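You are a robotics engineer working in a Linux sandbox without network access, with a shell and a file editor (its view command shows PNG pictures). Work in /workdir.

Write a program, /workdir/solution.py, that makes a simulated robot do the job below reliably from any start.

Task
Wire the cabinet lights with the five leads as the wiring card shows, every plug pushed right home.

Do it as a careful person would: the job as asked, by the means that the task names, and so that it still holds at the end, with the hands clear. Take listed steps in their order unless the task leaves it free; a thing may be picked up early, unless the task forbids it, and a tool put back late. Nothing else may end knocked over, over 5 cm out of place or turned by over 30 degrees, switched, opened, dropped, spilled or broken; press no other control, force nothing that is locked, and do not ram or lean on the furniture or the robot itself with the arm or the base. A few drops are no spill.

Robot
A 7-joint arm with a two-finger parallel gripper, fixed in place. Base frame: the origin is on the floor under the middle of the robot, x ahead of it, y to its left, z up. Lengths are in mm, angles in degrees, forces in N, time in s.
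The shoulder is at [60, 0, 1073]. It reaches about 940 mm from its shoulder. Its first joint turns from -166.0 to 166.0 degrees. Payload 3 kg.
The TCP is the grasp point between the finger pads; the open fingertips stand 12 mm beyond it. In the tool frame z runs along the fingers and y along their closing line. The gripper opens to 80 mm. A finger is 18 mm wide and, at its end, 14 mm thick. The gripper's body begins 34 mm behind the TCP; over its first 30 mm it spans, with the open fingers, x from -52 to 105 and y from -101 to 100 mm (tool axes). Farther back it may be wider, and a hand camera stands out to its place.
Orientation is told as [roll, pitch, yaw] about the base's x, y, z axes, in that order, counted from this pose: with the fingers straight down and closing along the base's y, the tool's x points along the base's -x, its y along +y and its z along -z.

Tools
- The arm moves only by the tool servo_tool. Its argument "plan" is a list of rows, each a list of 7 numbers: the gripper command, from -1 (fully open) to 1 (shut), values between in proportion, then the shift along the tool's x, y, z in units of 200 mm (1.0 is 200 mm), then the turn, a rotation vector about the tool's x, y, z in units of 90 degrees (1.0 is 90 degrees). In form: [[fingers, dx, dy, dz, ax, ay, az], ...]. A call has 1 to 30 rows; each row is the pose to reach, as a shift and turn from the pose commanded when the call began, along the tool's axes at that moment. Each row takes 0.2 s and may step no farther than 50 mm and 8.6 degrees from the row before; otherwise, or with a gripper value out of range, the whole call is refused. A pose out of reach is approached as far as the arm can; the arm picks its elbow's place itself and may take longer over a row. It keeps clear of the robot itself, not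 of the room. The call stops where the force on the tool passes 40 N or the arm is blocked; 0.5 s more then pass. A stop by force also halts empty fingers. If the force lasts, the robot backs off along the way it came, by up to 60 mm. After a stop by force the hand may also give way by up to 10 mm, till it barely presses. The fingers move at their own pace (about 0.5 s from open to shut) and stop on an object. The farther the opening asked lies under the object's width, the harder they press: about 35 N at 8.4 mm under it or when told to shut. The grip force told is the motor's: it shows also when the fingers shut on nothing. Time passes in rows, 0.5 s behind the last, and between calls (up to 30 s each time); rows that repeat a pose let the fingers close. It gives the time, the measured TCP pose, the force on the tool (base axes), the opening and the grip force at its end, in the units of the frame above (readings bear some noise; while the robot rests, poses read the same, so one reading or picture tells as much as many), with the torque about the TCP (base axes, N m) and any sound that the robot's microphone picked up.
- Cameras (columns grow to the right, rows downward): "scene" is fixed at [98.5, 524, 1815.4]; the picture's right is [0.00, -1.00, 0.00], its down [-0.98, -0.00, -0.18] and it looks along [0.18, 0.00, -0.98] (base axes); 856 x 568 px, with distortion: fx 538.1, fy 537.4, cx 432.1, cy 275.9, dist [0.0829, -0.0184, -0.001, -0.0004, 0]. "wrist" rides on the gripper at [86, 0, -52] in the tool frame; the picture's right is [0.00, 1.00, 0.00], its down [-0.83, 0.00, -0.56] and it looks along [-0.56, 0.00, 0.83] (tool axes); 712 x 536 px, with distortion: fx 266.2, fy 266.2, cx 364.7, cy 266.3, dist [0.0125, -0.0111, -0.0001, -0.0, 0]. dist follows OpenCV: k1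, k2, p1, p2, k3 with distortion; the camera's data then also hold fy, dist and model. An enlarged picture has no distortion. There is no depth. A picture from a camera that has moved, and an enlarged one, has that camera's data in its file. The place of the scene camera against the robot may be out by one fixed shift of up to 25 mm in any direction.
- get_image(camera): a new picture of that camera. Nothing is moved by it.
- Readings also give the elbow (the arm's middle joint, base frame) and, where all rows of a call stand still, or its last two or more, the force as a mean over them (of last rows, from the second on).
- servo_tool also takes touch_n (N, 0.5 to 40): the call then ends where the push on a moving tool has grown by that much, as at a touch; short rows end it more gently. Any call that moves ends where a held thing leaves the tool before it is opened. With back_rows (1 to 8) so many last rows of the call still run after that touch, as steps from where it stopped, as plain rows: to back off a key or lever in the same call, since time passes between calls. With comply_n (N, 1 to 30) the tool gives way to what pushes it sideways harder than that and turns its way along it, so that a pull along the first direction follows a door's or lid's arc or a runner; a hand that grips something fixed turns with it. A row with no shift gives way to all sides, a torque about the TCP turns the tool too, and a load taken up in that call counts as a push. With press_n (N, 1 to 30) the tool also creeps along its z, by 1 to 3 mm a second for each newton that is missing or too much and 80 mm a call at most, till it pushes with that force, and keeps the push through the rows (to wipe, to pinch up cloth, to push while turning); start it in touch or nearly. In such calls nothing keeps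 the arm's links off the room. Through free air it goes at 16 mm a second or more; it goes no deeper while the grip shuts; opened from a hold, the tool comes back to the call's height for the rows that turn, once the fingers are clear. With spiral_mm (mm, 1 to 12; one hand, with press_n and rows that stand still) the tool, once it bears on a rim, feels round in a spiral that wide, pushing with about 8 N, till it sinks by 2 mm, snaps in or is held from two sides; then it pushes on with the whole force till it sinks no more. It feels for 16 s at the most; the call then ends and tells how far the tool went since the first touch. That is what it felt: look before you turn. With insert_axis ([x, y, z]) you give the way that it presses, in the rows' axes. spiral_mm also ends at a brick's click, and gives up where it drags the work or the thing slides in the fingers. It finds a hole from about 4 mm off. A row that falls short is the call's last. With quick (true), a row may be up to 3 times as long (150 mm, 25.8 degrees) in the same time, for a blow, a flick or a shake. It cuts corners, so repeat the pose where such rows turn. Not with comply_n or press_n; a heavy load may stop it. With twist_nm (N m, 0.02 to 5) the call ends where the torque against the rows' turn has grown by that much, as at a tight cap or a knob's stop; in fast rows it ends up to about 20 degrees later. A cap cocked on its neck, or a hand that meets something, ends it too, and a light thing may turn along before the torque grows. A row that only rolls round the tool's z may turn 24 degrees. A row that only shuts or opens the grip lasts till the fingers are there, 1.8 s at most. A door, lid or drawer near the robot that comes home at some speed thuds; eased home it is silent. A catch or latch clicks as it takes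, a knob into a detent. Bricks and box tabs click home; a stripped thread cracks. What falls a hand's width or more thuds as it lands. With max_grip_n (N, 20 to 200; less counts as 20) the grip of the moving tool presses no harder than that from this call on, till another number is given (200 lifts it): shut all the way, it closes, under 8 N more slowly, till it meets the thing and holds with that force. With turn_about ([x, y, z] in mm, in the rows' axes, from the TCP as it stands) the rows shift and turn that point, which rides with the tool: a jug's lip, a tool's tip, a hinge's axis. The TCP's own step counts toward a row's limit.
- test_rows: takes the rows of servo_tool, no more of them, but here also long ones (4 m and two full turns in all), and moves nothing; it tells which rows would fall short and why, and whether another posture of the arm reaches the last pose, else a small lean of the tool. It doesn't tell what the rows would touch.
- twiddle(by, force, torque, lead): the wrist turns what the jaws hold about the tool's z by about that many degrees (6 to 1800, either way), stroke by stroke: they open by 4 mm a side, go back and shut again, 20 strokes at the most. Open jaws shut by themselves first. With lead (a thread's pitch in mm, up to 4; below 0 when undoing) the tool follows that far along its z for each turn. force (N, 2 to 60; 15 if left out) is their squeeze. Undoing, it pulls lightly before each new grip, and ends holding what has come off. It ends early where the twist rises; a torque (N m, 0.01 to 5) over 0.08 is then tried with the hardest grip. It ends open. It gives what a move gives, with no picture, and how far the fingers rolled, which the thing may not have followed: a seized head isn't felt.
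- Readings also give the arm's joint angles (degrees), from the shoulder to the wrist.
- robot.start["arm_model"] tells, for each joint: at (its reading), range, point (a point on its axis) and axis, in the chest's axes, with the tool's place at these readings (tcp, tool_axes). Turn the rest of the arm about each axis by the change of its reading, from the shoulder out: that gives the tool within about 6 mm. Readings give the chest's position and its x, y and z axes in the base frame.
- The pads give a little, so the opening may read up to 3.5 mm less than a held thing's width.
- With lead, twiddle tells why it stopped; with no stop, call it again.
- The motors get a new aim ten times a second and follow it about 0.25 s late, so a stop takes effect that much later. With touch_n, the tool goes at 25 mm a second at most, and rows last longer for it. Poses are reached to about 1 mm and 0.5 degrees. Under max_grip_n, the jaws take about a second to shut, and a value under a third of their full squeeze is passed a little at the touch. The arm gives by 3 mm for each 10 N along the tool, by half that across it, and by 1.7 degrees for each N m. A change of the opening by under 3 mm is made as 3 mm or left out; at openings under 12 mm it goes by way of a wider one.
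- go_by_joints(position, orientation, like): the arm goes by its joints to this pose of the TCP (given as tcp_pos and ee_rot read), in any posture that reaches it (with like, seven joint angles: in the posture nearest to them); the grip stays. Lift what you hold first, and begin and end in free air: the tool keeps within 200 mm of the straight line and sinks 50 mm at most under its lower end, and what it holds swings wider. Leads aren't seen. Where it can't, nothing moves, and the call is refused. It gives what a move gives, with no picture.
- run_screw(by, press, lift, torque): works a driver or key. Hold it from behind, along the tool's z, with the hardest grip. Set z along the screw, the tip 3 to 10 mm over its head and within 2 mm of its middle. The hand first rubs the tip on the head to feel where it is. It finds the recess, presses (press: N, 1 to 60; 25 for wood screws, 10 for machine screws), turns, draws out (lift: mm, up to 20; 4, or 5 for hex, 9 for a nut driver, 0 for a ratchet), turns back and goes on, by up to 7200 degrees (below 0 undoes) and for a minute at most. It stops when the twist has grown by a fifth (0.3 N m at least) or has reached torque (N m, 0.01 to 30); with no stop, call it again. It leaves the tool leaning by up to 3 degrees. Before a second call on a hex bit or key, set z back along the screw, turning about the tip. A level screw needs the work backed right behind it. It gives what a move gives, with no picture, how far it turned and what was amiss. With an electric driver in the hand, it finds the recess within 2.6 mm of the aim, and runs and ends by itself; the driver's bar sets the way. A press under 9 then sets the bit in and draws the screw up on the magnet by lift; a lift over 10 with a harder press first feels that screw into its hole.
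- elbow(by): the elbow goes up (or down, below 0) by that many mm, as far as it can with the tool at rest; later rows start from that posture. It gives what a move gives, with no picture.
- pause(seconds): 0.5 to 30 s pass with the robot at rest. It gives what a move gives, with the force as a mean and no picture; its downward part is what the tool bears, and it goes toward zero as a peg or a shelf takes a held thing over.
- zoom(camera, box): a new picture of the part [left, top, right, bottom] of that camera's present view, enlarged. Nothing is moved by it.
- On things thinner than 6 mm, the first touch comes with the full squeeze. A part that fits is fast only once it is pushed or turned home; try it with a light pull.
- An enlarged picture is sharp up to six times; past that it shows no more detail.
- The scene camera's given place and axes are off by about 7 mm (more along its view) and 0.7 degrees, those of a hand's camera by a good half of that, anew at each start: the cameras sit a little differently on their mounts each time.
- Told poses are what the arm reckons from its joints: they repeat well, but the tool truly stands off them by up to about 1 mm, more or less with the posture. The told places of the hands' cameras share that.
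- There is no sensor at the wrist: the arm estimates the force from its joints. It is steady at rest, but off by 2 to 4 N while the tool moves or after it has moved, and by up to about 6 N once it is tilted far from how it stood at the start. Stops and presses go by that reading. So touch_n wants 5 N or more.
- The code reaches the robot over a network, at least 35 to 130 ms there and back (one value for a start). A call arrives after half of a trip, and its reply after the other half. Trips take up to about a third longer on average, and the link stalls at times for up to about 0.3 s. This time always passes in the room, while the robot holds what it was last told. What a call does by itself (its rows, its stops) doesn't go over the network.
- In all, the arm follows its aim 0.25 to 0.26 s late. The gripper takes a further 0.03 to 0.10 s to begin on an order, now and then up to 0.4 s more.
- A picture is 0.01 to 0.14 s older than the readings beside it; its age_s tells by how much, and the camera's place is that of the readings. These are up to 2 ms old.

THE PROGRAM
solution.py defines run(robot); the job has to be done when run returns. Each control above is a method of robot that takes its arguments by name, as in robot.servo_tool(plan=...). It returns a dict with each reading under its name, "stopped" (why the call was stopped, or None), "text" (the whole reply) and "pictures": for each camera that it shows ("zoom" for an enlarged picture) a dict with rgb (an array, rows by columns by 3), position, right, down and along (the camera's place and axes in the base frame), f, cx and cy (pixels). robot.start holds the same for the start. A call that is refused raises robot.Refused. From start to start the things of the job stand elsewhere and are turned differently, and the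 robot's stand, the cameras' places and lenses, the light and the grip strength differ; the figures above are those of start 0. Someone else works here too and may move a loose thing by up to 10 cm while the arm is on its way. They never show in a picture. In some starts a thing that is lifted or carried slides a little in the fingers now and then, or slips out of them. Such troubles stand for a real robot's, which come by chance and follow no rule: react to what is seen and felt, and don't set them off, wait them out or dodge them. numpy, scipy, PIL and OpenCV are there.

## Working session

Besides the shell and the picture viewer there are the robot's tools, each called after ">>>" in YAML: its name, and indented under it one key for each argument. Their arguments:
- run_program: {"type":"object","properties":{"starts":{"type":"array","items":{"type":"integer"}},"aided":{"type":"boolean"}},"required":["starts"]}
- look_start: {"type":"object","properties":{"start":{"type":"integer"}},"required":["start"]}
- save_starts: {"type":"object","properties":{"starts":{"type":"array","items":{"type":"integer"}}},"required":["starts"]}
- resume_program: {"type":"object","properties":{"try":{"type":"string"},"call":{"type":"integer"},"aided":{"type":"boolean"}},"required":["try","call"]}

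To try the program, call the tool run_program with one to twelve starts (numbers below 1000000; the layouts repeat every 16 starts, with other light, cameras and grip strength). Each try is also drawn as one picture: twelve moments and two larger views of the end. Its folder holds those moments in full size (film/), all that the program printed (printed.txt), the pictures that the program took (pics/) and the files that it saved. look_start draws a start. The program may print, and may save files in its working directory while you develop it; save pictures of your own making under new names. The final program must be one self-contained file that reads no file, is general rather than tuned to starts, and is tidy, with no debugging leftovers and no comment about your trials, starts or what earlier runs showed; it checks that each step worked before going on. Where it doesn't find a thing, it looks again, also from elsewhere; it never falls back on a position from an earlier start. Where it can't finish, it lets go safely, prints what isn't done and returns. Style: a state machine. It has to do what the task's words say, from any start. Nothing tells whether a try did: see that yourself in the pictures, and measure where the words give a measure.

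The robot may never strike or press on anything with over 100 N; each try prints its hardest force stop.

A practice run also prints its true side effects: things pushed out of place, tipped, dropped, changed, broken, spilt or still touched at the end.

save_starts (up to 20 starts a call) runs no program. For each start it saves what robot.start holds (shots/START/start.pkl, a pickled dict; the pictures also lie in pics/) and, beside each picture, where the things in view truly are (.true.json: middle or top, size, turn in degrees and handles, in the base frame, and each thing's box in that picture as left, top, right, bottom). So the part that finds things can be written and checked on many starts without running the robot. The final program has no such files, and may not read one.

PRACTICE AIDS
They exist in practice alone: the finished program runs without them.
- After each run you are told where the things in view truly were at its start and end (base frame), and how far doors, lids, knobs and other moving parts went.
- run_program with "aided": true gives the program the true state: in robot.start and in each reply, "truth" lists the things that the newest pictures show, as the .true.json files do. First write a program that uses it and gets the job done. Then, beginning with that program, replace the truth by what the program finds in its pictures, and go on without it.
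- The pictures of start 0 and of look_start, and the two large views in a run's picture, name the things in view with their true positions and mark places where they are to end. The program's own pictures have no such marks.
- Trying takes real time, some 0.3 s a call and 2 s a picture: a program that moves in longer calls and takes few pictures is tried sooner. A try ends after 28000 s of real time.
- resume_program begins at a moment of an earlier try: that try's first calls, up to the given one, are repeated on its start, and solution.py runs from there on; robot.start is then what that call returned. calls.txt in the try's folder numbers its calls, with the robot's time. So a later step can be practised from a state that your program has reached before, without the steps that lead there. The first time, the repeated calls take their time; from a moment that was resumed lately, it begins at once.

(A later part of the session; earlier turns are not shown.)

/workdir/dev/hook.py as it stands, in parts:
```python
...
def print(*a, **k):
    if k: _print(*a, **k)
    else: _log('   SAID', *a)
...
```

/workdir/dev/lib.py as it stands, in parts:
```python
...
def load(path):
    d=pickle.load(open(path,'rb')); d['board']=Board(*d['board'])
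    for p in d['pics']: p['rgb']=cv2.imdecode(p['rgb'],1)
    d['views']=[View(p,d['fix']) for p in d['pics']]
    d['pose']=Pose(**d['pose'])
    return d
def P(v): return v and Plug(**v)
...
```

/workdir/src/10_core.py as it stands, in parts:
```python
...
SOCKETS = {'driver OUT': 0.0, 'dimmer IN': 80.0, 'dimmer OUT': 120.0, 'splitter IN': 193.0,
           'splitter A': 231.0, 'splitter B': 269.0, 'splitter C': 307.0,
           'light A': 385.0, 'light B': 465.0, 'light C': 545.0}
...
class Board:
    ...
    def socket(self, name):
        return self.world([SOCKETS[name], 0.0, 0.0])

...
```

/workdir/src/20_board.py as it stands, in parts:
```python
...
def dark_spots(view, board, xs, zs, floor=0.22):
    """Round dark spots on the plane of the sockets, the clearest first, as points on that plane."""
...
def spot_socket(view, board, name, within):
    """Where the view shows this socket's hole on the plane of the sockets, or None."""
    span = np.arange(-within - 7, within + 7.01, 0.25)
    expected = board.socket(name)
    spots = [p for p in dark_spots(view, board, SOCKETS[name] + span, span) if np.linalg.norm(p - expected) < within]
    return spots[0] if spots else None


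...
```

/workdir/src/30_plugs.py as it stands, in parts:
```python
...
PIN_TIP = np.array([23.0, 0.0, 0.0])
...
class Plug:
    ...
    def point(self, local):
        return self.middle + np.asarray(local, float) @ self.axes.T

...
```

```bash
cd /workdir/dev && cat > t32.py <<'E'
from lib import *
import re
rows=[]
for d in sorted(glob.glob('/workdir/runs/02[23]_start*')):
    L=open(d+'/log.txt').read().split('\n')
    for f in sorted(glob.glob(d+'/*_align.pkl')):
        s=load(f)
        if not s['views']: continue
        v=s['views'][-1]; b=s['board']; n=s['socket']
        k=next((k for k,l in enumerate(L) if l.startswith(f"#{s['n']} ") and l.endswith('enter')),None)
        if k is None: continue
        dep=next(l for l in L[k:] if 'depth' in l)
        span=np.arange(-12,12.01,0.25)
        sp=[np.round((p-b.socket(n))@b.axes,1)[[0,2]].tolist() for p in dark_spots(v,b,SOCKETS[n]+span,span)]
        sp2=[np.round((p-b.socket(n))@b.axes,1)[[0,2]].tolist() for p in dark_spots(v,b,SOCKETS[n]+span,span,0.1)]
        h=P(s['held'])
        rows.append((f,n,sp,'MISSED' in dep,dep.split()[1],sp2))
        print(d[-11:],s['n'],n.ljust(12),h.colour[0],np.round(h.point(PIN_TIP),1),'MISS' if 'MISSED' in dep else 'ok  ',dep.split()[1],sp,sp2 if sp2!=sp else '')
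pickle.dump(rows,open('t32.pkl','wb'))
E
python3 t32.py > t32.txt; wc -l t32.txt; grep -c MISS t32.txt; grep MISS t32.txt | cut -c1-170; echo; grep -v MISS t32.txt | awk 'NR%4==0' | cut -c1-170
```

```text
278 t32.txt
38
start173567 67 splitter C   w [-25.2  -0.    8.9] MISS 0.8 [[0.3, -0.1]] 
start180000 54 splitter B   w [-24.4   0.2   8.6] MISS 0.8 [[-0.3, 0.1]] 
start180000 102 light C      w [-24.    0.1   8.6] MISS 0.7 [[0.1, 0.1]] 
start180000 149 light A      w [-24.1   0.2   9. ] MISS 1.5 [[-0.1, -0.2]] 
start180000 239 dimmer IN    r [-23.8   0.1   9.2] MISS 1.3 [[0.2, -0.2]] 
start180003 33 light B      w [-23.8   0.1   8.4] MISS 1.2 [[-0.1, -0.1]] 
start180004 53 light C      w [-23.5   0.1   8.4] MISS 0.5 [[0.1, -0.2]] 
start180004 209 light B      w [-23.4   0.1   8.4] MISS 0.6 [[0.1, -0.4]] 
start180007 53 splitter B   w [-24.1   0.1   8.5] MISS 1.4 [[-0.5, 0.0]] 
start180007 81 splitter C   w [-24.6   0.1   8.4] MISS 0.9 [[-0.7, -0.1]] 
start180009 32 light B      w [-24.3   0.1   8.5] MISS 0.6 [[-0.1, 0.3]] 
start180009 108 splitter C   w [-24.1   0.2   9.8] MISS 1.2 [[0.2, -0.1]] 
start180009 135 light C      w [-23.7   0.1   9.9] MISS 0.7 [[-0.1, -0.0]] 
start180011 53 light B      w [-23.6   0.3   9. ] MISS 0.9 [[0.1, -0.3]] 
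start180011 100 light C      w [-24.    0.2   8.8] MISS 0.7 [[0.1, -0.6]] 
start180012 208 splitter C   w [-23.1  -0.1   7.8] MISS 0.7 [[-0.2, -0.4]] 
start180014 45 light B      w [-24.4   0.1   9. ] MISS 1.1 [[-0.1, -0.2]] 
start180015 46 splitter C   w [-23.1   0.2   7.7] MISS 0.1 [[-0.1, -0.0]] 
start180015 74 light C      w [-23.4   0.2   8.3] MISS 1.0 [[-0.2, -0.3]] 
start180015 224 dimmer OUT   b [-24.1   0.2   9. ] MISS 1.2 [[0.2, -0.5]] 
start180031 53 light C      w [-23.7  -0.    8.2] MISS 1.1 [[-0.1, -0.1]] 
start180031 228 light A      w [-24.3   0.    7.9] MISS 1.4 [[-0.0, -0.1]] 
start180007 32 light B      w [-23.5   0.1   8. ] MISS 1.1 [[-0.5, -0.2]] 
start180007 79 splitter C   w [-23.1   0.1   8.1] MISS 0.3 [[-0.5, -0.0]] 
start190001 32 light B      w [-24.5   0.1   7.9] MISS 1.4 [[-0.4, -0.3]] 
start190001 80 splitter C   w [-24.3   0.1   8.9] MISS 1.2 [[-0.2, -0.3]] 
start190001 130 splitter A   w [-23.6   0.1   9.3] MISS 1.4 [[-0.1, -1.4]] 
start190005 53 light B      w [-24.1  -0.2   8.4] MISS 1.2 [[0.0, -0.3]] 
start190005 101 light C      w [-23.7  -0.4   8.4] MISS 0.6 [[0.1, -0.3]] 
start190006 137 light A      w [-24.    0.    8.8] MISS 1.5 [[-0.1, -0.3]] 
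start190008 236 dimmer IN    r [-24.8   0.5  10.1] MISS -2.3 [[0.4, -4.3]] 
start190009 32 light B      w [-24.4   0.2   8.8] MISS 0.8 [[-0.4, -0.4]] 
start190009 130 light C      w [-24.    0.1  10. ] MISS 0.9 [[-0.2, -0.7]] 
start190013 131 light A      w [-24.2   0.    8.8] MISS 0.8 [[0.2, -0.7]] 
start190013 157 splitter A   w [-24.1  -0.    8.8] MISS 1.3 [[0.1, -0.7]] 
start190015 256 light B      w [-24.2   0.    8.2] MISS 1.0 [[0.2, 0.0]] 
start190031 53 light C      w [-23.9  -0.    9.1] MISS 1.1 [[-0.0, -0.3]] 
start190031 117 light A      w [-24.1  -0.    8.7] MISS 1.1 [[-0.1, -0.1]] 

start173567 152 light A      w [-23.8  -0.    9.4] ok   2.9 [[0.7, -0.8]] 
start173567 254 splitter IN  b [-21.7   0.    9.5] ok   4.8 [[-0.2, -0.1]] 
start180000 59 splitter B   w [-24.2   0.3   8.5] ok   3.8 [[-0.1, -0.2]] 
start180000 154 light A      w [-24.1   0.2   9.1] ok   4.5 [[0.2, 0.0]] 
start180000 244 dimmer IN    r [-23.8   0.1   9.1] ok   4.5 [[0.2, 0.0]] 
start180002 96 splitter C   w [-23.7   0.   10. ] ok   4.3 [[-0.4, -0.1]] 
start180002 219 dimmer OUT   b [-24.3   0.8  10.2] ok   5.2 [[0.2, 0.2]] 
start180003 59 splitter B   w [-24.2   0.1   9. ] ok   4.8 [[-0.1, -0.2]] 
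start180003 147 light A      w [-24.4   0.1   8.8] ok   4.4 [[0.2, -0.2]] 
start180003 231 dimmer IN    r [-24.    0.1   8.9] ok   4.0 [[-0.1, -0.1]] 
start180004 102 light A      w [-24.2   0.1   9.2] ok   3.8 [[-0.1, -0.3]] 
start180004 187 dimmer IN    r [-24.6   0.1   9.6] ok   4.1 [[-0.1, -0.1]] 
start180007 58 splitter B   w [-24.2   0.2   8.4] ok   7.8 [[-0.5, -0.2]] 
start180007 202 light A      w [-24.6   0.1  10.3] ok   4.9 [[-0.2, 1.7]] 
start180007 290 dimmer IN    r [-23.7   0.1   8.1] ok   2.6 [[-0.2, 0.2]] 
start180009 140 light C      w [-23.6   0.1   9.8] ok   9.8 [[-0.1, -0.1]] 
start180009 229 splitter IN  b [-25.    0.2   9.5] ok   4.0 [[-0.0, -0.0]] 
start180011 58 light B      w [-23.6   0.3   8.9] ok   3.3 [[0.0, -0.2]] 
start180011 151 light A      w [-24.1   0.2  10.5] ok   1.7 [[-0.1, -0.1]] 
start180011 235 dimmer IN    r [-24.8   0.2   9.4] ok   4.3 [[-0.2, -0.1]] 
start180012 123 splitter A   w [-23.7  -0.2   8.8] ok   4.2 [[0.1, 0.2]] 
start180012 213 splitter C   w [-23.1  -0.1   7.4] ok   3.9 [[-0.0, -0.3]] 
start180014 74 splitter B   w [-23.7   0.   13. ] ok   3.9 [[0.1, -0.1]] 
start180014 159 light A      w [-24.5   0.1   8.8] ok   4.2 [[-0.2, -0.2]] 
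start180014 245 dimmer IN    r [-23.7   0.    9.3] ok   4.3 [[0.1, -0.4]] 
start180015 162 light A      w [-24.4   0.2   8.8] ok   4.5 [[-0.1, 0.1]] 
start180015 292 light B      w [-24.3   0.2   9.3] ok   3.4 [[-0.0, -0.5]] 
start180031 58 light C      w [-23.5  -0.1   8.2] ok   5.8 [[0.2, -0.2]] 
start180031 233 light A      w [-24.4   0.    7.9] ok   3.5 [[0.2, 0.0]] 
start180031 349 dimmer IN    r [-24.2   0.1   9.1] ok   4.2 [[-0.1, -0.2]] 
start173567 114 light A      w [-24.   -0.1   8.9] ok   3.8 [[0.4, -0.2]] 
start173567 198 light B      w [-24.1  -0.1   9.5] ok   3.3 [[0.5, -0.6]] 
start180007 58 splitter B   w [-24.2   0.1   9. ] ok   4.5 [[-0.6, -0.1]] 
start180007 148 light A      w [-23.8   0.1   8.3] ok   4.4 [[-0.1, 1.2]] 
start180007 239 dimmer IN    r [-24.5   0.1   8.9] ok   3.9 [[-0.3, 0.1]] 
start190001 108 light C      w [-23.4   0.    9.5] ok   4.2 [[-0.1, -0.1]] 
start190001 201 dimmer OUT   b [-23.8   0.    9.5] ok   4.8 [[0.3, -0.2]] 
start190005 58 light B      w [-24.   -0.3   8.4] ok   4.2 [[0.1, -0.1]] 
start190005 150 splitter A   w [-24.1  -0.2   9.5] ok   4.7 [[0.0, -0.2]] 
start190005 237 dimmer IN    r [-24.3  -0.3   9. ] ok   5.1 [[0.2, -0.2]] 
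start190006 95 light C      w [-23.9   0.    9.5] ok   3.4 [[0.0, -0.3]] 
start190006 191 splitter IN  b [-24.5   0.1  10. ] ok   3.7 [[-0.2, -0.6]] 
start190008 54 splitter B   w [-23.4   0.6  11.7] ok   2.5 [[0.3, 0.1]] 
start190008 139 light A      w [-24.7   0.9  10.9] ok   4.0 [[0.2, -0.3]] 
start190008 241 dimmer IN    r [-25.6   1.2  10.3] ok   3.9 [[0.3, -4.2]] 
start190009 135 light C      w [-23.9   0.1   9.7] ok   3.4 [[0.1, 0.0]] 
start190009 223 splitter IN  b [-24.    0.1   9.9] ok   4.7 [[-0.0, 0.2]] 
start190010 54 light A      w [-24.2   0.1  10. ] ok   2.8 [[-0.2, -0.7]] 
start190010 141 light B      w [-24.4   0.2   9.2] ok   3.9 [[0.2, 0.1]] 
start190010 231 driver OUT   r [-24.7   0.1   9.6] ok   4.4 [[-0.4, -0.4]] 
start190012 111 light C      w [-23.7   0.1   8.2] ok   3.7 [[0.1, -0.1]] 
start190012 196 dimmer OUT   b [-24.5   0.    9.5] ok   3.6 [[0.4, -0.2]] 
start190013 54 splitter B   w [-24.4  -0.    8.5] ok   4.3 [[0.2, -0.1]] 
start190013 162 splitter A   w [-24.3   0.    8.7] ok   5.6 [[0.1, -0.6]] 
start190013 251 driver OUT   r [-24.6   0.    9.6] ok   3.4 [[0.1, -0.6]] 
start190015 128 light A      w [-23.7   0.    9.1] ok   4.7 [[0.0, -0.1]] 
start190015 213 dimmer IN    r [-24.3  -0.    9.3] ok   3.6 [[0.4, 0.0]] 
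start190031 58 light C      w [-23.7  -0.1   8.7] ok   3.0 [[-0.3, 0.0]] 
start190031 165 light B      w [-23.4  -0.    9.2] ok   4.7 [[-0.2, -0.1]] 
start190031 266 dimmer IN    r [-23.6   0.1   9. ] ok   3.7 [[-0.1, -0.3]] 
```

```bash
cd /workdir && grep -c NOCLICK runs/0{17,18,19,2}*/log.txt | grep -v ":0"; echo; grep -h "REPAIR\|SAID" runs/0{19,22,23}*/log.txt | grep -v press_again | sort | uniq -c | sort -rn; grep -c press_again runs/0{1,2}*/log.txt | grep -v ":0"; grep -n "^STAGE" src/*
```

```text
runs/018_start201/log.txt:1
runs/018_start203/log.txt:1
runs/023_start190008/log.txt:30

      1    SAID tug: the fingers closed to 0.0 mm
      1    SAID pick: there is no room for the fingers
      1    SAID not done: dimmer OUT has no plug
      1    SAID back_out: the pin does not go in
runs/010_start4/log.txt:6
runs/018_start201/log.txt:2
runs/023_start190008/log.txt:60
src/70_plan.py:7:STAGE = -16.0  # the depth at which a pin's tip waits before its hole
src/70_plan.py:8:STAGE_Y = STAGE + TAIL[0] - PIN_TIP[0]grep: runs/017*/log.txt: No such file or directory
```

```bash
cd /workdir && cat src/40_leads.py src/70_plan.py
```

```text
# -------------------------------------------------------------------------------------- leads

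CABLE_LENGTH = {'red': 172.0, 'blue': 172.0, 'white': 318.0}
STRIDE = 3.0  # between the points of a cable
CLEAR = 25.0  # a way that costs less is surely a cable's
LOST = 90.0   # a way that costs this much is not


def crossings(lines):
    """For each line of points, which of its pieces cross which later ones."""
    start, piece = lines[:, :-1], np.diff(lines, axis=1)

    def side(points):
        offset = points[:, None] - start[:, :, None]
        return piece[:, :, None, 0] * offset[..., 1] - piece[:, :, None, 1] * offset[..., 0]

    straddles = side(start) * side(start + piece) < -1e-6
    return np.triu(straddles & straddles.transpose(0, 2, 1), 2)


def uncrossed(way):
    """Where the two legs of a loop meet at a slight angle, they are taken to touch rather than to cross."""
    found = np.argwhere(crossings(way[None])[0])
    if len(found) % 2:
        i, j = found[0]
        if unit(way[i + 1] - way[i]) @ unit(way[j + 1] - way[j]) < -0.6:
            return np.vstack([way[:i + 1], way[j:i:-1], way[j + 1:]])
    return way


class Lead:
    """Two plugs and the cable from the first to the second."""

    def __init__(self, plugs, cable, cost):
        self.plugs, self.cable, self.cost = plugs, cable, cost
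        self.colour = plugs[0].colour

    @classmethod
    def on_map(cls, chart, plugs, pixels, cost):
        """The cable lies on the table, but for where it hangs from a seated plug."""
        if not any(plug.socket for plug in plugs):
            pixels = uncrossed(pixels)
        along = STRIDE * np.arange(len(pixels))
        raised = np.max([ramp(way, 130, 15) * bool(plug.socket) for plug, way in zip(plugs, (along, along[::-1]))], axis=0)
        return cls(plugs, chart.place(pixels, chart.board.table + 2.0 - raised * (TABLE_Z + 2.0)), cost)

    @property
    def loose(self):
        return [plug for plug in self.plugs if plug.socket is None]

    def other(self, plug):
        return self.plugs[plug is self.plugs[0]]

    def cable_from(self, plug):
        return self.cable if plug is self.plugs[0] else self.cable[::-1]


def trace(chart, gaps, start, ends):
    """Follows the cable from a plug's tail. For each end: the cost and the pixels; under None, the best way of all."""
    length = CABLE_LENGTH[start.colour]

    def tail_of(plug):
        tail, beyond = chart.view.project(plug.point([TAIL, 1.2 * TAIL]))
        return tail, math.atan2(*(beyond - tail)[::-1])

    tails = [tail_of(plug) for plug in ends]
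    tail, angle = tail_of(start)
    offsets = np.array(list(itertools.product((-3.0, 0.0, 3.0), repeat=2))) / chart.step
    points, angles, costs = tail + offsets, np.full(9, angle), 0.2 * (offsets ** 2).sum(1) * chart.step ** 2 / 9
    bends = np.radians([-45, -30, -20, -13, -8, -4, 0, 4, 8, 13, 20, 30, 45])
    bend_costs = 0.9 * np.log1p((bends / np.radians(20)) ** 2)
    history, best = [], {}
    for count in range(1, int(1.25 * length / STRIDE)):
        parents = np.repeat(np.arange(len(points)), len(bends))
        angles = angles[parents] + np.tile(bends, len(points))
        costs = costs[parents] + np.tile(bend_costs, len(points))
        points = points[parents] + np.c_[np.cos(angles), np.sin(angles)] * STRIDE / chart.step
        costs = costs + ndimage.map_coordinates(gaps, points.T[::-1], order=1, cval=1.0)
        order = np.argsort(costs)
        cells = (np.round(points[order] * chart.step / 1.5).astype(np.int64) @ [1, 4096]) * 64 + np.round(angles[order] / 0.2).astype(int) % 32
        keep = order[np.sort(np.unique(cells, return_index=True)[1])[:700]]
        points, angles, costs = points[keep], angles[keep], costs[keep]
        history.append((points, parents[keep]))
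        stretch = count * STRIDE / length - 1
        for k, (tail, angle) in enumerate(tails):
            total = (costs + ((points - tail) ** 2).sum(1) * chart.step ** 2 / 8 + 3 * (1 + np.cos(angles - angle))
                     + (stretch / (0.04 if stretch > 0 else 0.07)) ** 2)
            if total.min() < best.get(k, (math.inf,))[0]:
                best[k] = (float(total.min()), count, int(total.argmin()))
        if stretch < -0.1:
            best[None] = (float(costs[0]), count, 0)
    ways = {}
    for k, (cost, count, index) in best.items():
        way = []
        for points, parents in history[count - 1::-1]:
            way.append(points[index])
            index = parents[index]
        ways[k] = (cost, np.array(way[::-1]))
    return ways


def pairings(items):
    """Every way to split the items into pairs, with one left over if their number is odd."""
    if len(items) < 2:
        yield []
        return
    if len(items) % 2:
        for item in items:
            yield from pairings([other for other in items if other != item])
        return
    for other in items[1:]:
        for rest in pairings([item for item in items[1:] if item != other]):
            yield [(items[0], other)] + rest


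def likely_pair(a, b, earlier):
    """By how much two plugs are taken for one lead's because they were so before."""
    if a.socket and b.socket == mate(a.socket):
        return 45.0
    return 8.0 * any(a.same_as(p) and b.same_as(q) for lead in earlier for p, q in (lead.plugs, lead.plugs[::-1]))


def link_plugs(chart, gaps, groups, earlier, whole):
    """The leads among plugs of one colour; a group holds one plug's readings. whole tells that no plug is missing."""
    leads = []
    plugs = [(k, plug, 25 * (options[0].score - plug.score)) for k, options in enumerate(groups)
             for plug in options if plug.score > options[0].score - 0.25]
    # Leads that lie as before come first, and are then taken out so that no other way follows their cables.
    for (k, a, _), (j, b, _) in itertools.combinations(plugs, 2):
        if k != j and likely_pair(a, b, earlier) and {k, j} <= {entry[0] for entry in plugs}:
            cost, pixels = trace(chart, gaps, a, [b])[0]
            if cost < CLEAR:
                leads.append(Lead.on_map(chart, (a, b), pixels, cost))
                plugs = [entry for entry in plugs if entry[0] not in (k, j)]
                line = cv2.polylines(np.zeros(gaps.shape, np.uint8), [np.round(pixels).astype(np.int32)], False, 1, round(6 / chart.step))
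                gaps = np.maximum(gaps, 0.7 * line)
    links, open_ends = {}, {}
    for k, plug, doubt in plugs:
        ends = [entry for entry in plugs if entry[0] != k]
        ways = trace(chart, gaps, plug, [entry[1] for entry in ends])
        open_ends.setdefault(k, ways[None][1])
        for index, (j, other, their_doubt) in enumerate(ends):
            lead = Lead.on_map(chart, (plug, other), ways[index][1], ways[index][0] + doubt + their_doubt)
            links.setdefault((min(k, j), max(k, j)), []).append((min(lead.cost, LOST) - likely_pair(plug, other, earlier), lead))
    links = {pair: min(options, key=lambda option: option[0]) for pair, options in links.items()}
    for pair in min(pairings(list(open_ends)), key=lambda pairs: sum(links[pair][0] for pair in pairs)):
        cost, lead = links[pair]
        ends = [groups[k][0] for k in pair]
        if lead.cost >= LOST:
            halves = [open_ends[k][:round(CABLE_LENGTH[lead.colour] / STRIDE / 2)] for k in pair]
            lead = Lead.on_map(chart, ends, np.vstack([halves[0], halves[1][::-1]]), LOST - 1.0)
        if cost < LOST or (whole and len(links) == 1 and min(plug.score for plug in ends) > 0.6):
            leads.append(lead)
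            for k in pair:
                del open_ends[k]
    for k, pixels in open_ends.items():
        before, end = chart.place(pixels[[-4, -1]], chart.board.table + BODY_HALF[2])
        axes = frame(heading(end - before))
        leads.append(Lead.on_map(chart, (groups[k][0], Plug(groups[k][0].colour, end - axes @ TAIL, axes)), pixels, LOST))
    return leads


def find_leads(chart, seated, earlier):
    """The leads that the map shows. Where a cable leads to no plug, one with a score of 0 stands in."""
    counts, readings = collections.Counter(colour for colour, *_ in WIRING), {}
    for colour, count in counts.items():
        mine = [plug for plug in seated if plug.colour == colour]
        missing = 2 * count - len(mine)
        loose = sorted(chart.plugs(colour, seated, missing + 2) if missing else [], key=lambda pair: -pair[0].score)
        readings[colour] = [[plug] for plug in mine] + loose[:missing]
    bodies = np.zeros(chart.hidden.shape, bool)
    for options in itertools.chain(*readings.values()):
        bodies |= chart.shape_of(options[0], (BODY,))
    leads = []
    for colour, groups in readings.items():
        others = np.max([lead for name, lead in chart.leads.items() if name != colour], axis=0)
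        cables = np.maximum(chart.leads[colour], 0.8 * chart.ridges * (colour == 'white'))
        gaps = 1.6 * (1 - np.clip(cv2.GaussianBlur(cables, (0, 0), 0.8 / chart.step) / 0.85, 0, 1))
        gaps = np.where(chart.hidden | bodies, 0.6, np.minimum(gaps, 1.6 - cv2.dilate(others, np.ones((3, 3)))))
        leads += link_plugs(chart, gaps, groups, earlier, len(groups) == 2 * counts[colour])
    return leads


# ------------------------------------------------------------------------------ what comes next

# Plans are made in the board's plane. A route is a list of (x, y, spin) for the held end of a
# cable; the spin is counted from how it lay, in degrees or as a share of the whole.
STAGE = -16.0  # the depth at which a pin's tip waits before its hole
STAGE_Y = STAGE + TAIL[0] - PIN_TIP[0]
HOME_Y = TAIL[0] - BODY_HALF[0]
OPEN_Y = (-215.0, -80.0)  # between these the table is open


def spread_evenly(points, count, weights=1.0):
    """So many points at equal distances along a line through the given ones."""
    points = np.asarray(points, float)
    along = np.r_[0, np.cumsum(np.linalg.norm(np.diff(points, axis=0) * weights, axis=1) + 1e-6)]
    return np.stack([np.interp(np.linspace(0, along[-1], count), along, column) for column in points.T], -1)


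class Chain:
    """A cable and the plug on its far end as a springy chain that keeps its shape and rubs on the table."""

    STIFFNESS = 1.9e6    # in mm of cable weight, times mm squared
    PLUG_WEIGHT = 317.0  # in mm of cable
    AIRBORNE = 76.0      # so much of the cable is off the table behind the hand

    def __init__(self, board, cable, yaw, plug):
        """The cable leaves the hand with the heading yaw."""
        points = board.local(np.vstack([cable, plug.point(TAIL)]))[:, :2]
        length = np.linalg.norm(np.diff(points, axis=0), axis=1).sum()
        links = np.diff(spread_evenly(points, max(2, round(length / 16)) + 1), axis=0)
        self.start = points[0]
        self.lengths = np.r_[np.linalg.norm(links, axis=1) + 1e-6, -TAIL[0]]
        ends = np.radians(np.array([yaw, plug.yaw]) - board.yaw + 90.0)
        self.angles = np.unwrap(np.r_[ends[0], np.arctan2(links[:, 1], links[:, 0]), ends[1]])

    def drag(self, routes, steps=42):
        """For each route, the chain's joints at each step, and how far it then turns from end to end."""
        routes = np.array([spread_evenly(route, steps, np.array([1.0, 1.0, 0.8])) for route in routes])
        lengths, count = self.lengths, len(self.lengths)
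        springs = self.STIFFNESS / np.r_[lengths[0] / 2, lengths[1:-1], lengths[0] / 2]
        difference = np.eye(count) - np.eye(count, k=-1)
        arcs = np.cumsum(lengths)
        friction = lengths * np.clip((arcs - self.AIRBORNE) / 40 + 0.5, 0.02, 1)
        friction[-2:] = friction[-2] + 0.3 * self.PLUG_WEIGHT, 0.7 * self.PLUG_WEIGHT
        later = np.maximum.outer(np.arange(count), np.arange(count))

        def onward(values):
            return np.cumsum(values[:, ::-1], 1)[:, ::-1]

        def links_at(angles):
            return lengths[:, None] * np.stack([np.cos(angles), np.sin(angles)], -1)

        angles = np.tile(self.angles[1:], (len(routes), 1))
        speeds = np.ones(angles.shape)
        joints = [routes[:, :1, :2] + np.cumsum(links_at(angles), 1)]
        for before, now in zip(np.moveaxis(routes, 1, 0), np.moveaxis(routes, 1, 0)[1:]):
            shift = (now - before)[:, None, :2]
            normals = links_at(angles + np.pi / 2)
            first = self.angles[0] + np.radians(now[:, 2])
            bending = (springs * (np.diff(np.c_[first, angles], axis=1) - np.diff(self.angles))) @ difference
            x, y = np.moveaxis(joints[-1], -1, 0)
            into_board = (np.maximum(y + np.r_[np.full(count - 1, 4.0), 12.0], 0) * (y < 25) * (arcs > self.AIRBORNE / 2)
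                          * (x > BOARD_BOX[0][0]) * (x < BOARD_BOX[1][0]))
            wall = 30.0 * (into_board > 0)
            firm = (difference.T * springs @ difference
                    + normals[..., 1, None] * normals[:, None, :, 1] * onward(wall)[:, later])
            pushed = -bending - normals[..., 1] * onward(wall * (into_board + shift[..., 1]))
            for _ in range(2):
                drag = onward(friction / (speeds + 0.3))
                change = np.linalg.solve(firm + normals @ normals.transpose(0, 2, 1) * drag[:, later],
                                         (pushed - (normals * shift).sum(2) * drag)[..., None]).clip(-0.3, 0.3)
                speeds = np.linalg.norm(shift + np.cumsum(normals * change, 1), axis=2)
            angles = angles + change[..., 0]
            joints.append(now[:, None, :2] + np.cumsum(links_at(angles), 1))
        return np.stack(joints, 1), np.degrees(angles[:, -1] - first)


def distance_to(points):
    """A function that tells how far places are from the nearest of these points."""
    def cells(places):
        return tuple(np.moveaxis(np.clip(np.round((places + 450) / 3), 0, [479, 239]).astype(int), -1, 0))

    free = np.ones((480, 240), np.uint8)
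    free[0, 0] = 0
    free[cells(np.reshape(points, (-1, 2)))] = 0
    distances = 3 * cv2.distanceTransform(free, cv2.DIST_L2, cv2.DIST_MASK_PRECISE)
    return lambda places: distances[cells(places)]


class Obstacle:
    """A lead as it lies, or as it will hang once it is wired."""

    def __init__(self, cable, plugs, hangs):
        self.cable, self.hangs = cable, hangs
        self.from_cable, self.from_plugs = distance_to(cable), distance_to(plugs)

    @classmethod
    def lying(cls, board, lead):
        plugs = [plug.point([TAIL, TAIL / 2, 0 * TAIL, PIN_TIP / 2, PIN_TIP]) for plug in lead.loose if plug.score]
        return cls(board.local(lead.cable)[:, :2], board.local(np.reshape(plugs, (-1, 3)))[:, :2], len(lead.loose) < 2)

    @classmethod
    def wired(cls, colour, *sockets):
        left, right = sorted(SOCKETS[name] for name in sockets)
        half, angles = (right - left) / 2, np.linspace(0, np.pi, 100)
        depth = math.sqrt(2 * (CABLE_LENGTH[colour] / math.pi) ** 2 - half ** 2)
        arc = np.c_[left + half * (1 - np.cos(angles)), HOME_Y - depth * np.sin(angles)]
        return cls(spread_evenly([(left, 0), *arc, (right, 0)], 130), [], True)

    def risk(self, joints):
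        """For each route, the cost of ploughing into this lead and of the plug's ending beside it."""
        moves, places = np.linalg.norm(np.diff(joints, axis=1), axis=3), joints[:, 1:]
        plugs, cable = self.from_plugs(places), self.from_cable(places)
        nearest = np.minimum(plugs - 5, cable)
        by_cable, by_plug, beside = (0.0015, 0.05, 7.0) if self.hangs else (0.004, 0.02, 2.0)
        return (by_cable * (ramp(nearest, 10, 4) * moves)[:, :, 4:-2].sum((1, 2))
                + by_plug * (ramp(nearest, 18, 8) * moves)[:, :, -2:].sum((1, 2))
                + 6 * ramp(plugs[:, -1, -1], 50, 20) + beside * ramp(cable[:, -1, -1], 38, 12))

    def cover(self, cable, tails, middles):
        """How badly this lead hangs over a loose one's cable or the places for the fingers at its plugs, from 0 to 1."""
        aside = 0.8 * (middles - tails)[..., ::-1] * [-1, 1]
        fingers = np.concatenate([middles - aside, middles, middles + aside], axis=-2)
        return np.maximum(ramp(self.from_cable(cable).min(-1), 16, 4), ramp(self.from_cable(fingers).min(-1), 28, 12))


def table_risk(board, joints, boxes):
    """For each route, the cost of the plug's nearing the table's edge, or ending where the fingers can't get at it."""
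    middle = joints[:, -1, -1]
    away = np.linalg.norm((board.world(np.c_[middle, np.zeros(len(middle))]) - SHOULDER)[:, :2], axis=1)
    return (15 * ramp(joints[:, 1:, -1, 1].min(1), OPEN_Y[0] - 15, OPEN_Y[0] - 40)
            + 3 * ramp(middle[:, 1], OPEN_Y[0] + 20, OPEN_Y[0] - 15)
            + 2 * ramp(joints[:, -1, :, 1].min(1), OPEN_Y[0] - 30, OPEN_Y[0] - 90)
            + 9 * ramp(box_distances(middle, boxes), 55, 20) + 9 * ramp(away, 760, 830))


# A step takes a plug to a socket. It has no route while the fingers can't get at the plug.
Step = collections.namedtuple('Step', 'lead plug socket route cost')
# A tug pinches a lead's cable at a point, where it has the heading yaw, and pulls it along a route.
Tug = collections.namedtuple('Tug', 'lead point yaw route cost')


def spin_to(board, yaw, place, socket):
    """By how much the wrist turns a plug on its way to a socket."""
    return wrist_yaw(board.yaw, board.socket(socket)) - wrist_yaw(yaw, place)


def route_to(board, lead, plug, socket, via=(), early=None):
    """A route for a plug's tail, with shares of the spin: even ones, unless early tells that before the last leg."""
    start, anchor = (board.local(end.point(TAIL))[:2] for end in (plug, lead.other(plug)))
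    places = [start, start + 8 * unit(anchor - start)]
    if start[1] > STAGE_Y + 25:
        places.append([places[1][0], STAGE_Y])
    places = np.array([*places, *via, [SOCKETS[socket], STAGE_Y]])
    shares = np.r_[0, np.cumsum(np.linalg.norm(np.diff(places, axis=0), axis=1))]
    shares /= shares[-1]
    if early is not None:
        shares[:-1] *= early / shares[-2]
    return np.c_[places, shares]


class Planner:
    """Weighs the steps and tugs that are open as the leads lie now."""

    COVERING = 10.0  # the cost of wiring one lead over a loose one
    NO_GRIP = 7.0    # that of a plug which has first to be pulled into the open

    def __init__(self, room, chart, takeable):
        self.room, self.board, self.chart, self.takeable = room, room.board, chart, takeable
        self.lying = {lead: Obstacle.lying(self.board, lead) for lead in room.leads}
        self.arcs = {wire: Obstacle.wired(*wire) for wire in WIRING}
        self.fresh = [lead for lead in room.leads if len(lead.loose) == 2]

    def grip(self, plug, socket):
        return self.room.plug_grip(plug, socket) if self.takeable(plug) else None

    def steps(self):
        """The steps, the best first: those that finish a lead, then those that begin one."""
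        yield from sorted(self.second_steps(), key=lambda step: step.cost)
        yield from sorted(self.first_steps(), key=lambda step: step.cost)

    def second_steps(self):
        for lead in self.room.leads:
            if len(lead.loose) == 1:
                plug = lead.loose[0]
                socket = mate(lead.other(plug).socket)
                if socket not in self.room.seated:
                    grip = self.grip(plug, socket)
                    yield Step(lead, plug, socket, grip and route_to(self.board, lead, plug, socket), grip.cost if grip else 99.0)

    def routes(self, lead, plug, socket):
        """Routes for a lead's first plug, the lead's joints along them, and their costs on an empty table."""
        board, x = self.board, SOCKETS[socket]
        routes = [route_to(board, lead, plug, socket)]
        routes += [route_to(board, lead, plug, socket, [(x + aside, out)], early)
                   for aside in (-140, -70, 0, 70, 140) for out in (-115, -190) for early in (0.0, 0.5, 1.0)]
        chain = Chain(board, lead.cable_from(plug), plug.yaw + 180.0, lead.other(plug))
        spin = spin_to(board, plug.yaw, plug.middle, socket)
        joints, turning = chain.drag([np.vstack([route, [x, HOME_Y, 1.0]]) * [1.0, 1.0, spin] for route in routes])
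        ends = board.world(np.c_[joints[:, -1, -1], np.zeros(len(routes))])
        turning += [spin_to(board, board.yaw + 180.0 + angle, end, mate(socket)) for angle, end in zip(turning, ends)]
        twisted = (abs(turning - math.copysign(180.0, SOCKETS[mate(socket)] - x)) > 90) | crossings(joints[:, -1]).any((1, 2))
        crowded = ramp(np.linalg.norm(joints[:, -1, :6] - joints[:, -1, -1:], axis=2).min(1), 50, 20)
        lengths = np.array([np.linalg.norm(np.diff(route[:, :2], axis=0), axis=1).sum() for route in routes])
        astray = board.local(lead.cable)[:, 0].mean() - (x + SOCKETS[mate(socket)]) / 2
        return routes, joints, (table_risk(board, joints, self.room.boxes() + [seated_box(socket)])
                                + 7 * twisted + 6 * crowded + 0.006 * lengths + (astray / 110) ** 2)

    def first_steps(self):
        """For each loose lead the best way to begin with it, costed with the best order for the others."""
        free = [wire for wire in WIRING if not set(wire) & set(self.room.seated)]
        obstacles = {**self.lying, **{wire: self.arcs[wire] for wire in free}}
        ways = collections.defaultdict(list)
        for lead, wire in itertools.product(self.fresh, free):
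            for plug, socket in itertools.product(lead.plugs, wire[1:] if wire[0] == lead.colour else ()):
                grip = lead.cost < LOST and self.grip(plug, socket)
                routes, joints, costs = self.routes(lead, plug, socket)
                risks = {key: obstacle.risk(joints) for key, obstacle in obstacles.items() if key is not lead}
                ways[lead, wire].append((plug, socket, grip and routes, costs + (grip.cost if grip else self.NO_GRIP), risks))

        def best_step(lead, wire, leads, wires):
            """When only these leads and wires are left to do."""
            there = [key for key in obstacles if key is not lead
                     and (key in leads if key in self.fresh else key not in wires)]
            rest = leads - {lead}
            later = remaining(rest, wires - {wire}) + self.COVERING * sum(self.cover(self.arcs[wire], other) for other in rest)
            steps = []
            for plug, socket, routes, costs, risks in ways[lead, wire]:
                costs = costs + sum(risks[key] for key in there)
                steps.append(Step(lead, plug, socket, routes[costs.argmin()] if routes else None, costs.min() + later))
            return min(steps, key=lambda step: step.cost)

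        def best_steps(leads, wires):
            for lead in leads:
                steps = [best_step(lead, wire, leads, wires) for wire in wires if wire[0] == lead.colour]
                if steps:
                    yield min(steps, key=lambda step: step.cost)

        @functools.lru_cache(maxsize=None)
        def remaining(leads, wires):
            return min((step.cost for step in best_steps(leads, wires)), default=0.0)

        return best_steps(frozenset(self.fresh), frozenset(free))

    def cover(self, obstacle, lead):
        tails, middles = self.board.local([[plug.point(at) for plug in lead.plugs] for at in (TAIL, 0 * TAIL)])[..., :2]
        return float(obstacle.cover(self.lying[lead].cable, tails, middles))

    def hanging(self, but):
        return [obstacle for lead, obstacle in self.lying.items() if obstacle.hangs and lead is not but]

    def arc_of(self, step):
        return next(arc for wire, arc in self.arcs.items() if step.socket in wire)

    def burdens(self, step):
        """The plugs that lie on the cable of the lead that a step begins with, each with the haul that lifts it off."""
        for lead in self.fresh if step.lead in self.fresh else ():
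            for plug in lead.plugs if lead is not step.lead else ():
                body = self.board.local(plug.point([TAIL, TAIL / 2, 0 * TAIL]))[:, :2]
                if self.lying[step.lead].from_cable(body).min() < 6.5 and self.grip(plug, None):
                    yield plug, self.haul(lead, plug, [self.lying[step.lead], self.arc_of(step)])

    def hindrances(self, step):
        """The leads to pull away before a step, each with what it is to come clear of and what that is worth."""
        for lead in self.fresh:
            above = self.hanging(lead) if lead is step.lead else [self.arc_of(step)]
            cover = max((self.cover(obstacle, lead) for obstacle in above), default=0.0)
            if cover > 0.65 and (lead is not step.lead or step.route is not None):
                yield lead, above, 1.5 * self.COVERING * cover
        if step.route is None:
            yield step.lead, [], math.inf

    def holds(self, lead, tried):
        """The best places at which to pinch a cable: cost, index and heading. Places already tried cost more."""
        cable, pixels = lead.cable, self.chart.view.project(lead.cable)
        shown = ndimage.map_coordinates(ndimage.maximum_filter(self.chart.leads[lead.colour], 3), pixels.T[::-1], order=1)
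        found = []
        for k in range(4, len(cable) - 4, 2):
            yaw = heading(cable[k - 2] - cable[k + 2])
            grip = shown[k - 3:k + 4].mean() > 0.5 and self.room.cable_grip(cable[k], yaw)
            if grip:
                from_plug = min(way for plug, way in zip(lead.plugs, (k, len(cable) - k)) if not plug.socket)
                found.append((grip.cost + 0.03 * from_plug + 3 * sum(np.linalg.norm(cable[k] - point) < 15 for point in tried), k, yaw))
        holds = []
        for hold in sorted(found):
            if all(abs(hold[1] - other[1]) > 10 for other in holds):
                holds.append(hold)
        return holds[:7]

    def pull(self, lead, plugs, above, cost, k, yaw):
        """The least risky tug at one point of a cable, into the open and from under the obstacles above, or None."""
        board, boxes = self.board, self.room.boxes()
        others = [obstacle for other, obstacle in self.lying.items() if other is not lead]
        others += [Obstacle(board.local(lead.cable_from(plug)[:35])[:, :2], [], True) for plug in plugs if plug.socket]
        start = board.local(lead.cable[k])[:2]
        halves = list(zip(plugs, (lead.cable[k::-1], lead.cable[k:]), (yaw, yaw + 180.0)))
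        ends = np.array([(*(start + (dx, dy)), spin) for dx in range(-210, 211, 30) for dy in range(-180, 121, 30)
                         for spin in (-50, 0, 50) if 25 < math.hypot(dx, dy) < 240])
        fine = (ends[:, 1] > OPEN_Y[0]) & (ends[:, 1] < OPEN_Y[1] + 10)
        for plug, cable, _ in halves:
            if plug.socket:
                anchor = board.local(plug.point(TAIL))[:2]
                fine &= np.linalg.norm(ends[:, :2] - anchor, axis=1) < max(0.85 * STRIDE * len(cable), np.linalg.norm(start - anchor))
        routes = np.array([[(*start, 0.0), end] for end in ends[fine]])
        if not len(routes):
            return None
        passed = start + np.linspace(0.2, 1, 9)[:, None] * (routes[:, 1:, :2] - start)
        costs = (cost + 0.01 * abs(routes[:, 1, 2]) + 0.01 * np.linalg.norm(routes[:, 1, :2] - start, axis=1)
                 + 20 * ramp(box_distances(passed, boxes).min(1), 24, 12)
                 + sum(3 * ramp(np.minimum(other.from_plugs(passed), other.from_cable(passed)), 24, 10).mean(1) for other in others))
        landed = [Chain(board, cable, way, plug).drag(routes, 20)[0] for plug, cable, way in halves if not plug.socket]
        for joints in landed:
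            costs += (table_risk(board, joints, boxes) + sum(other.risk(joints) for other in others)) / math.sqrt(len(landed))
        if len(landed) == 2:
            line = np.concatenate([landed[0][:, -1, ::-1], routes[:, 1:, :2], landed[1][:, -1]], axis=1)
            costs += 7 * crossings(line).any((1, 2)) + 6 * ramp(np.linalg.norm(line[:, 0] - line[:, -1], axis=1), 45, 25)
            costs += sum(1.5 * self.COVERING * obstacle.cover(line, line[:, [1, -2]], line[:, [0, -1]]) for obstacle in above)
        return Tug(lead, lead.cable[k], yaw, routes[costs.argmin()], costs.min())

    def tug(self, lead, above, tried):
        """The best tug at any point of a cable that can be pinched, or None."""
        tugs = [self.pull(lead, lead.plugs, above, *hold) for hold in self.holds(lead, tried)]
        return min(filter(None, tugs), key=lambda tug: tug.cost, default=None)

    def haul(self, lead, plug, above):
        """The tug on a plug itself, which is first drawn out if it is seated."""
        k = 4 if plug is lead.plugs[0] else len(lead.cable) - 5
        drawn = [Plug(end.colour, end.middle, end.axes) for end in lead.plugs]
        return self.pull(lead, drawn, above + self.hanging(lead), 0.0, k, heading(lead.cable[k - 2] - lead.cable[k + 2]))
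```

```bash
cd /workdir/dev && cat > t33.py <<'E'
from lib import *
n=0
for f in sorted(glob.glob('/workdir/runs/0[12][0-9]_start*/*_release.pkl')+glob.glob('/workdir/runs/0[12][0-9]_start*/*_inspect.pkl')):
    s=load(f)
    if not s['views']: continue
    v=s['views'][-1]; b=s['board']
    for name in s['seated']:
        if s['name']=='release' and name!=s['socket']: continue
        if s['name']=='inspect' and not 0<=SOCKETS[name]-SOCKETS[s['socket']]<=80: continue
        n+=1
        p=spot_socket(v,b,name,6.0)
        if p is not None: print(f,name,np.round((p-b.socket(name))@b.axes,1))
print(n)
E
python3 t33.py
```

```text
/workdir/runs/023_start190010/0246_inspect.pkl dimmer IN [-1.5  0.   5.3]
/workdir/runs/023_start190013/0266_inspect.pkl dimmer IN [-1.7 -0.   5.7]
1498
```

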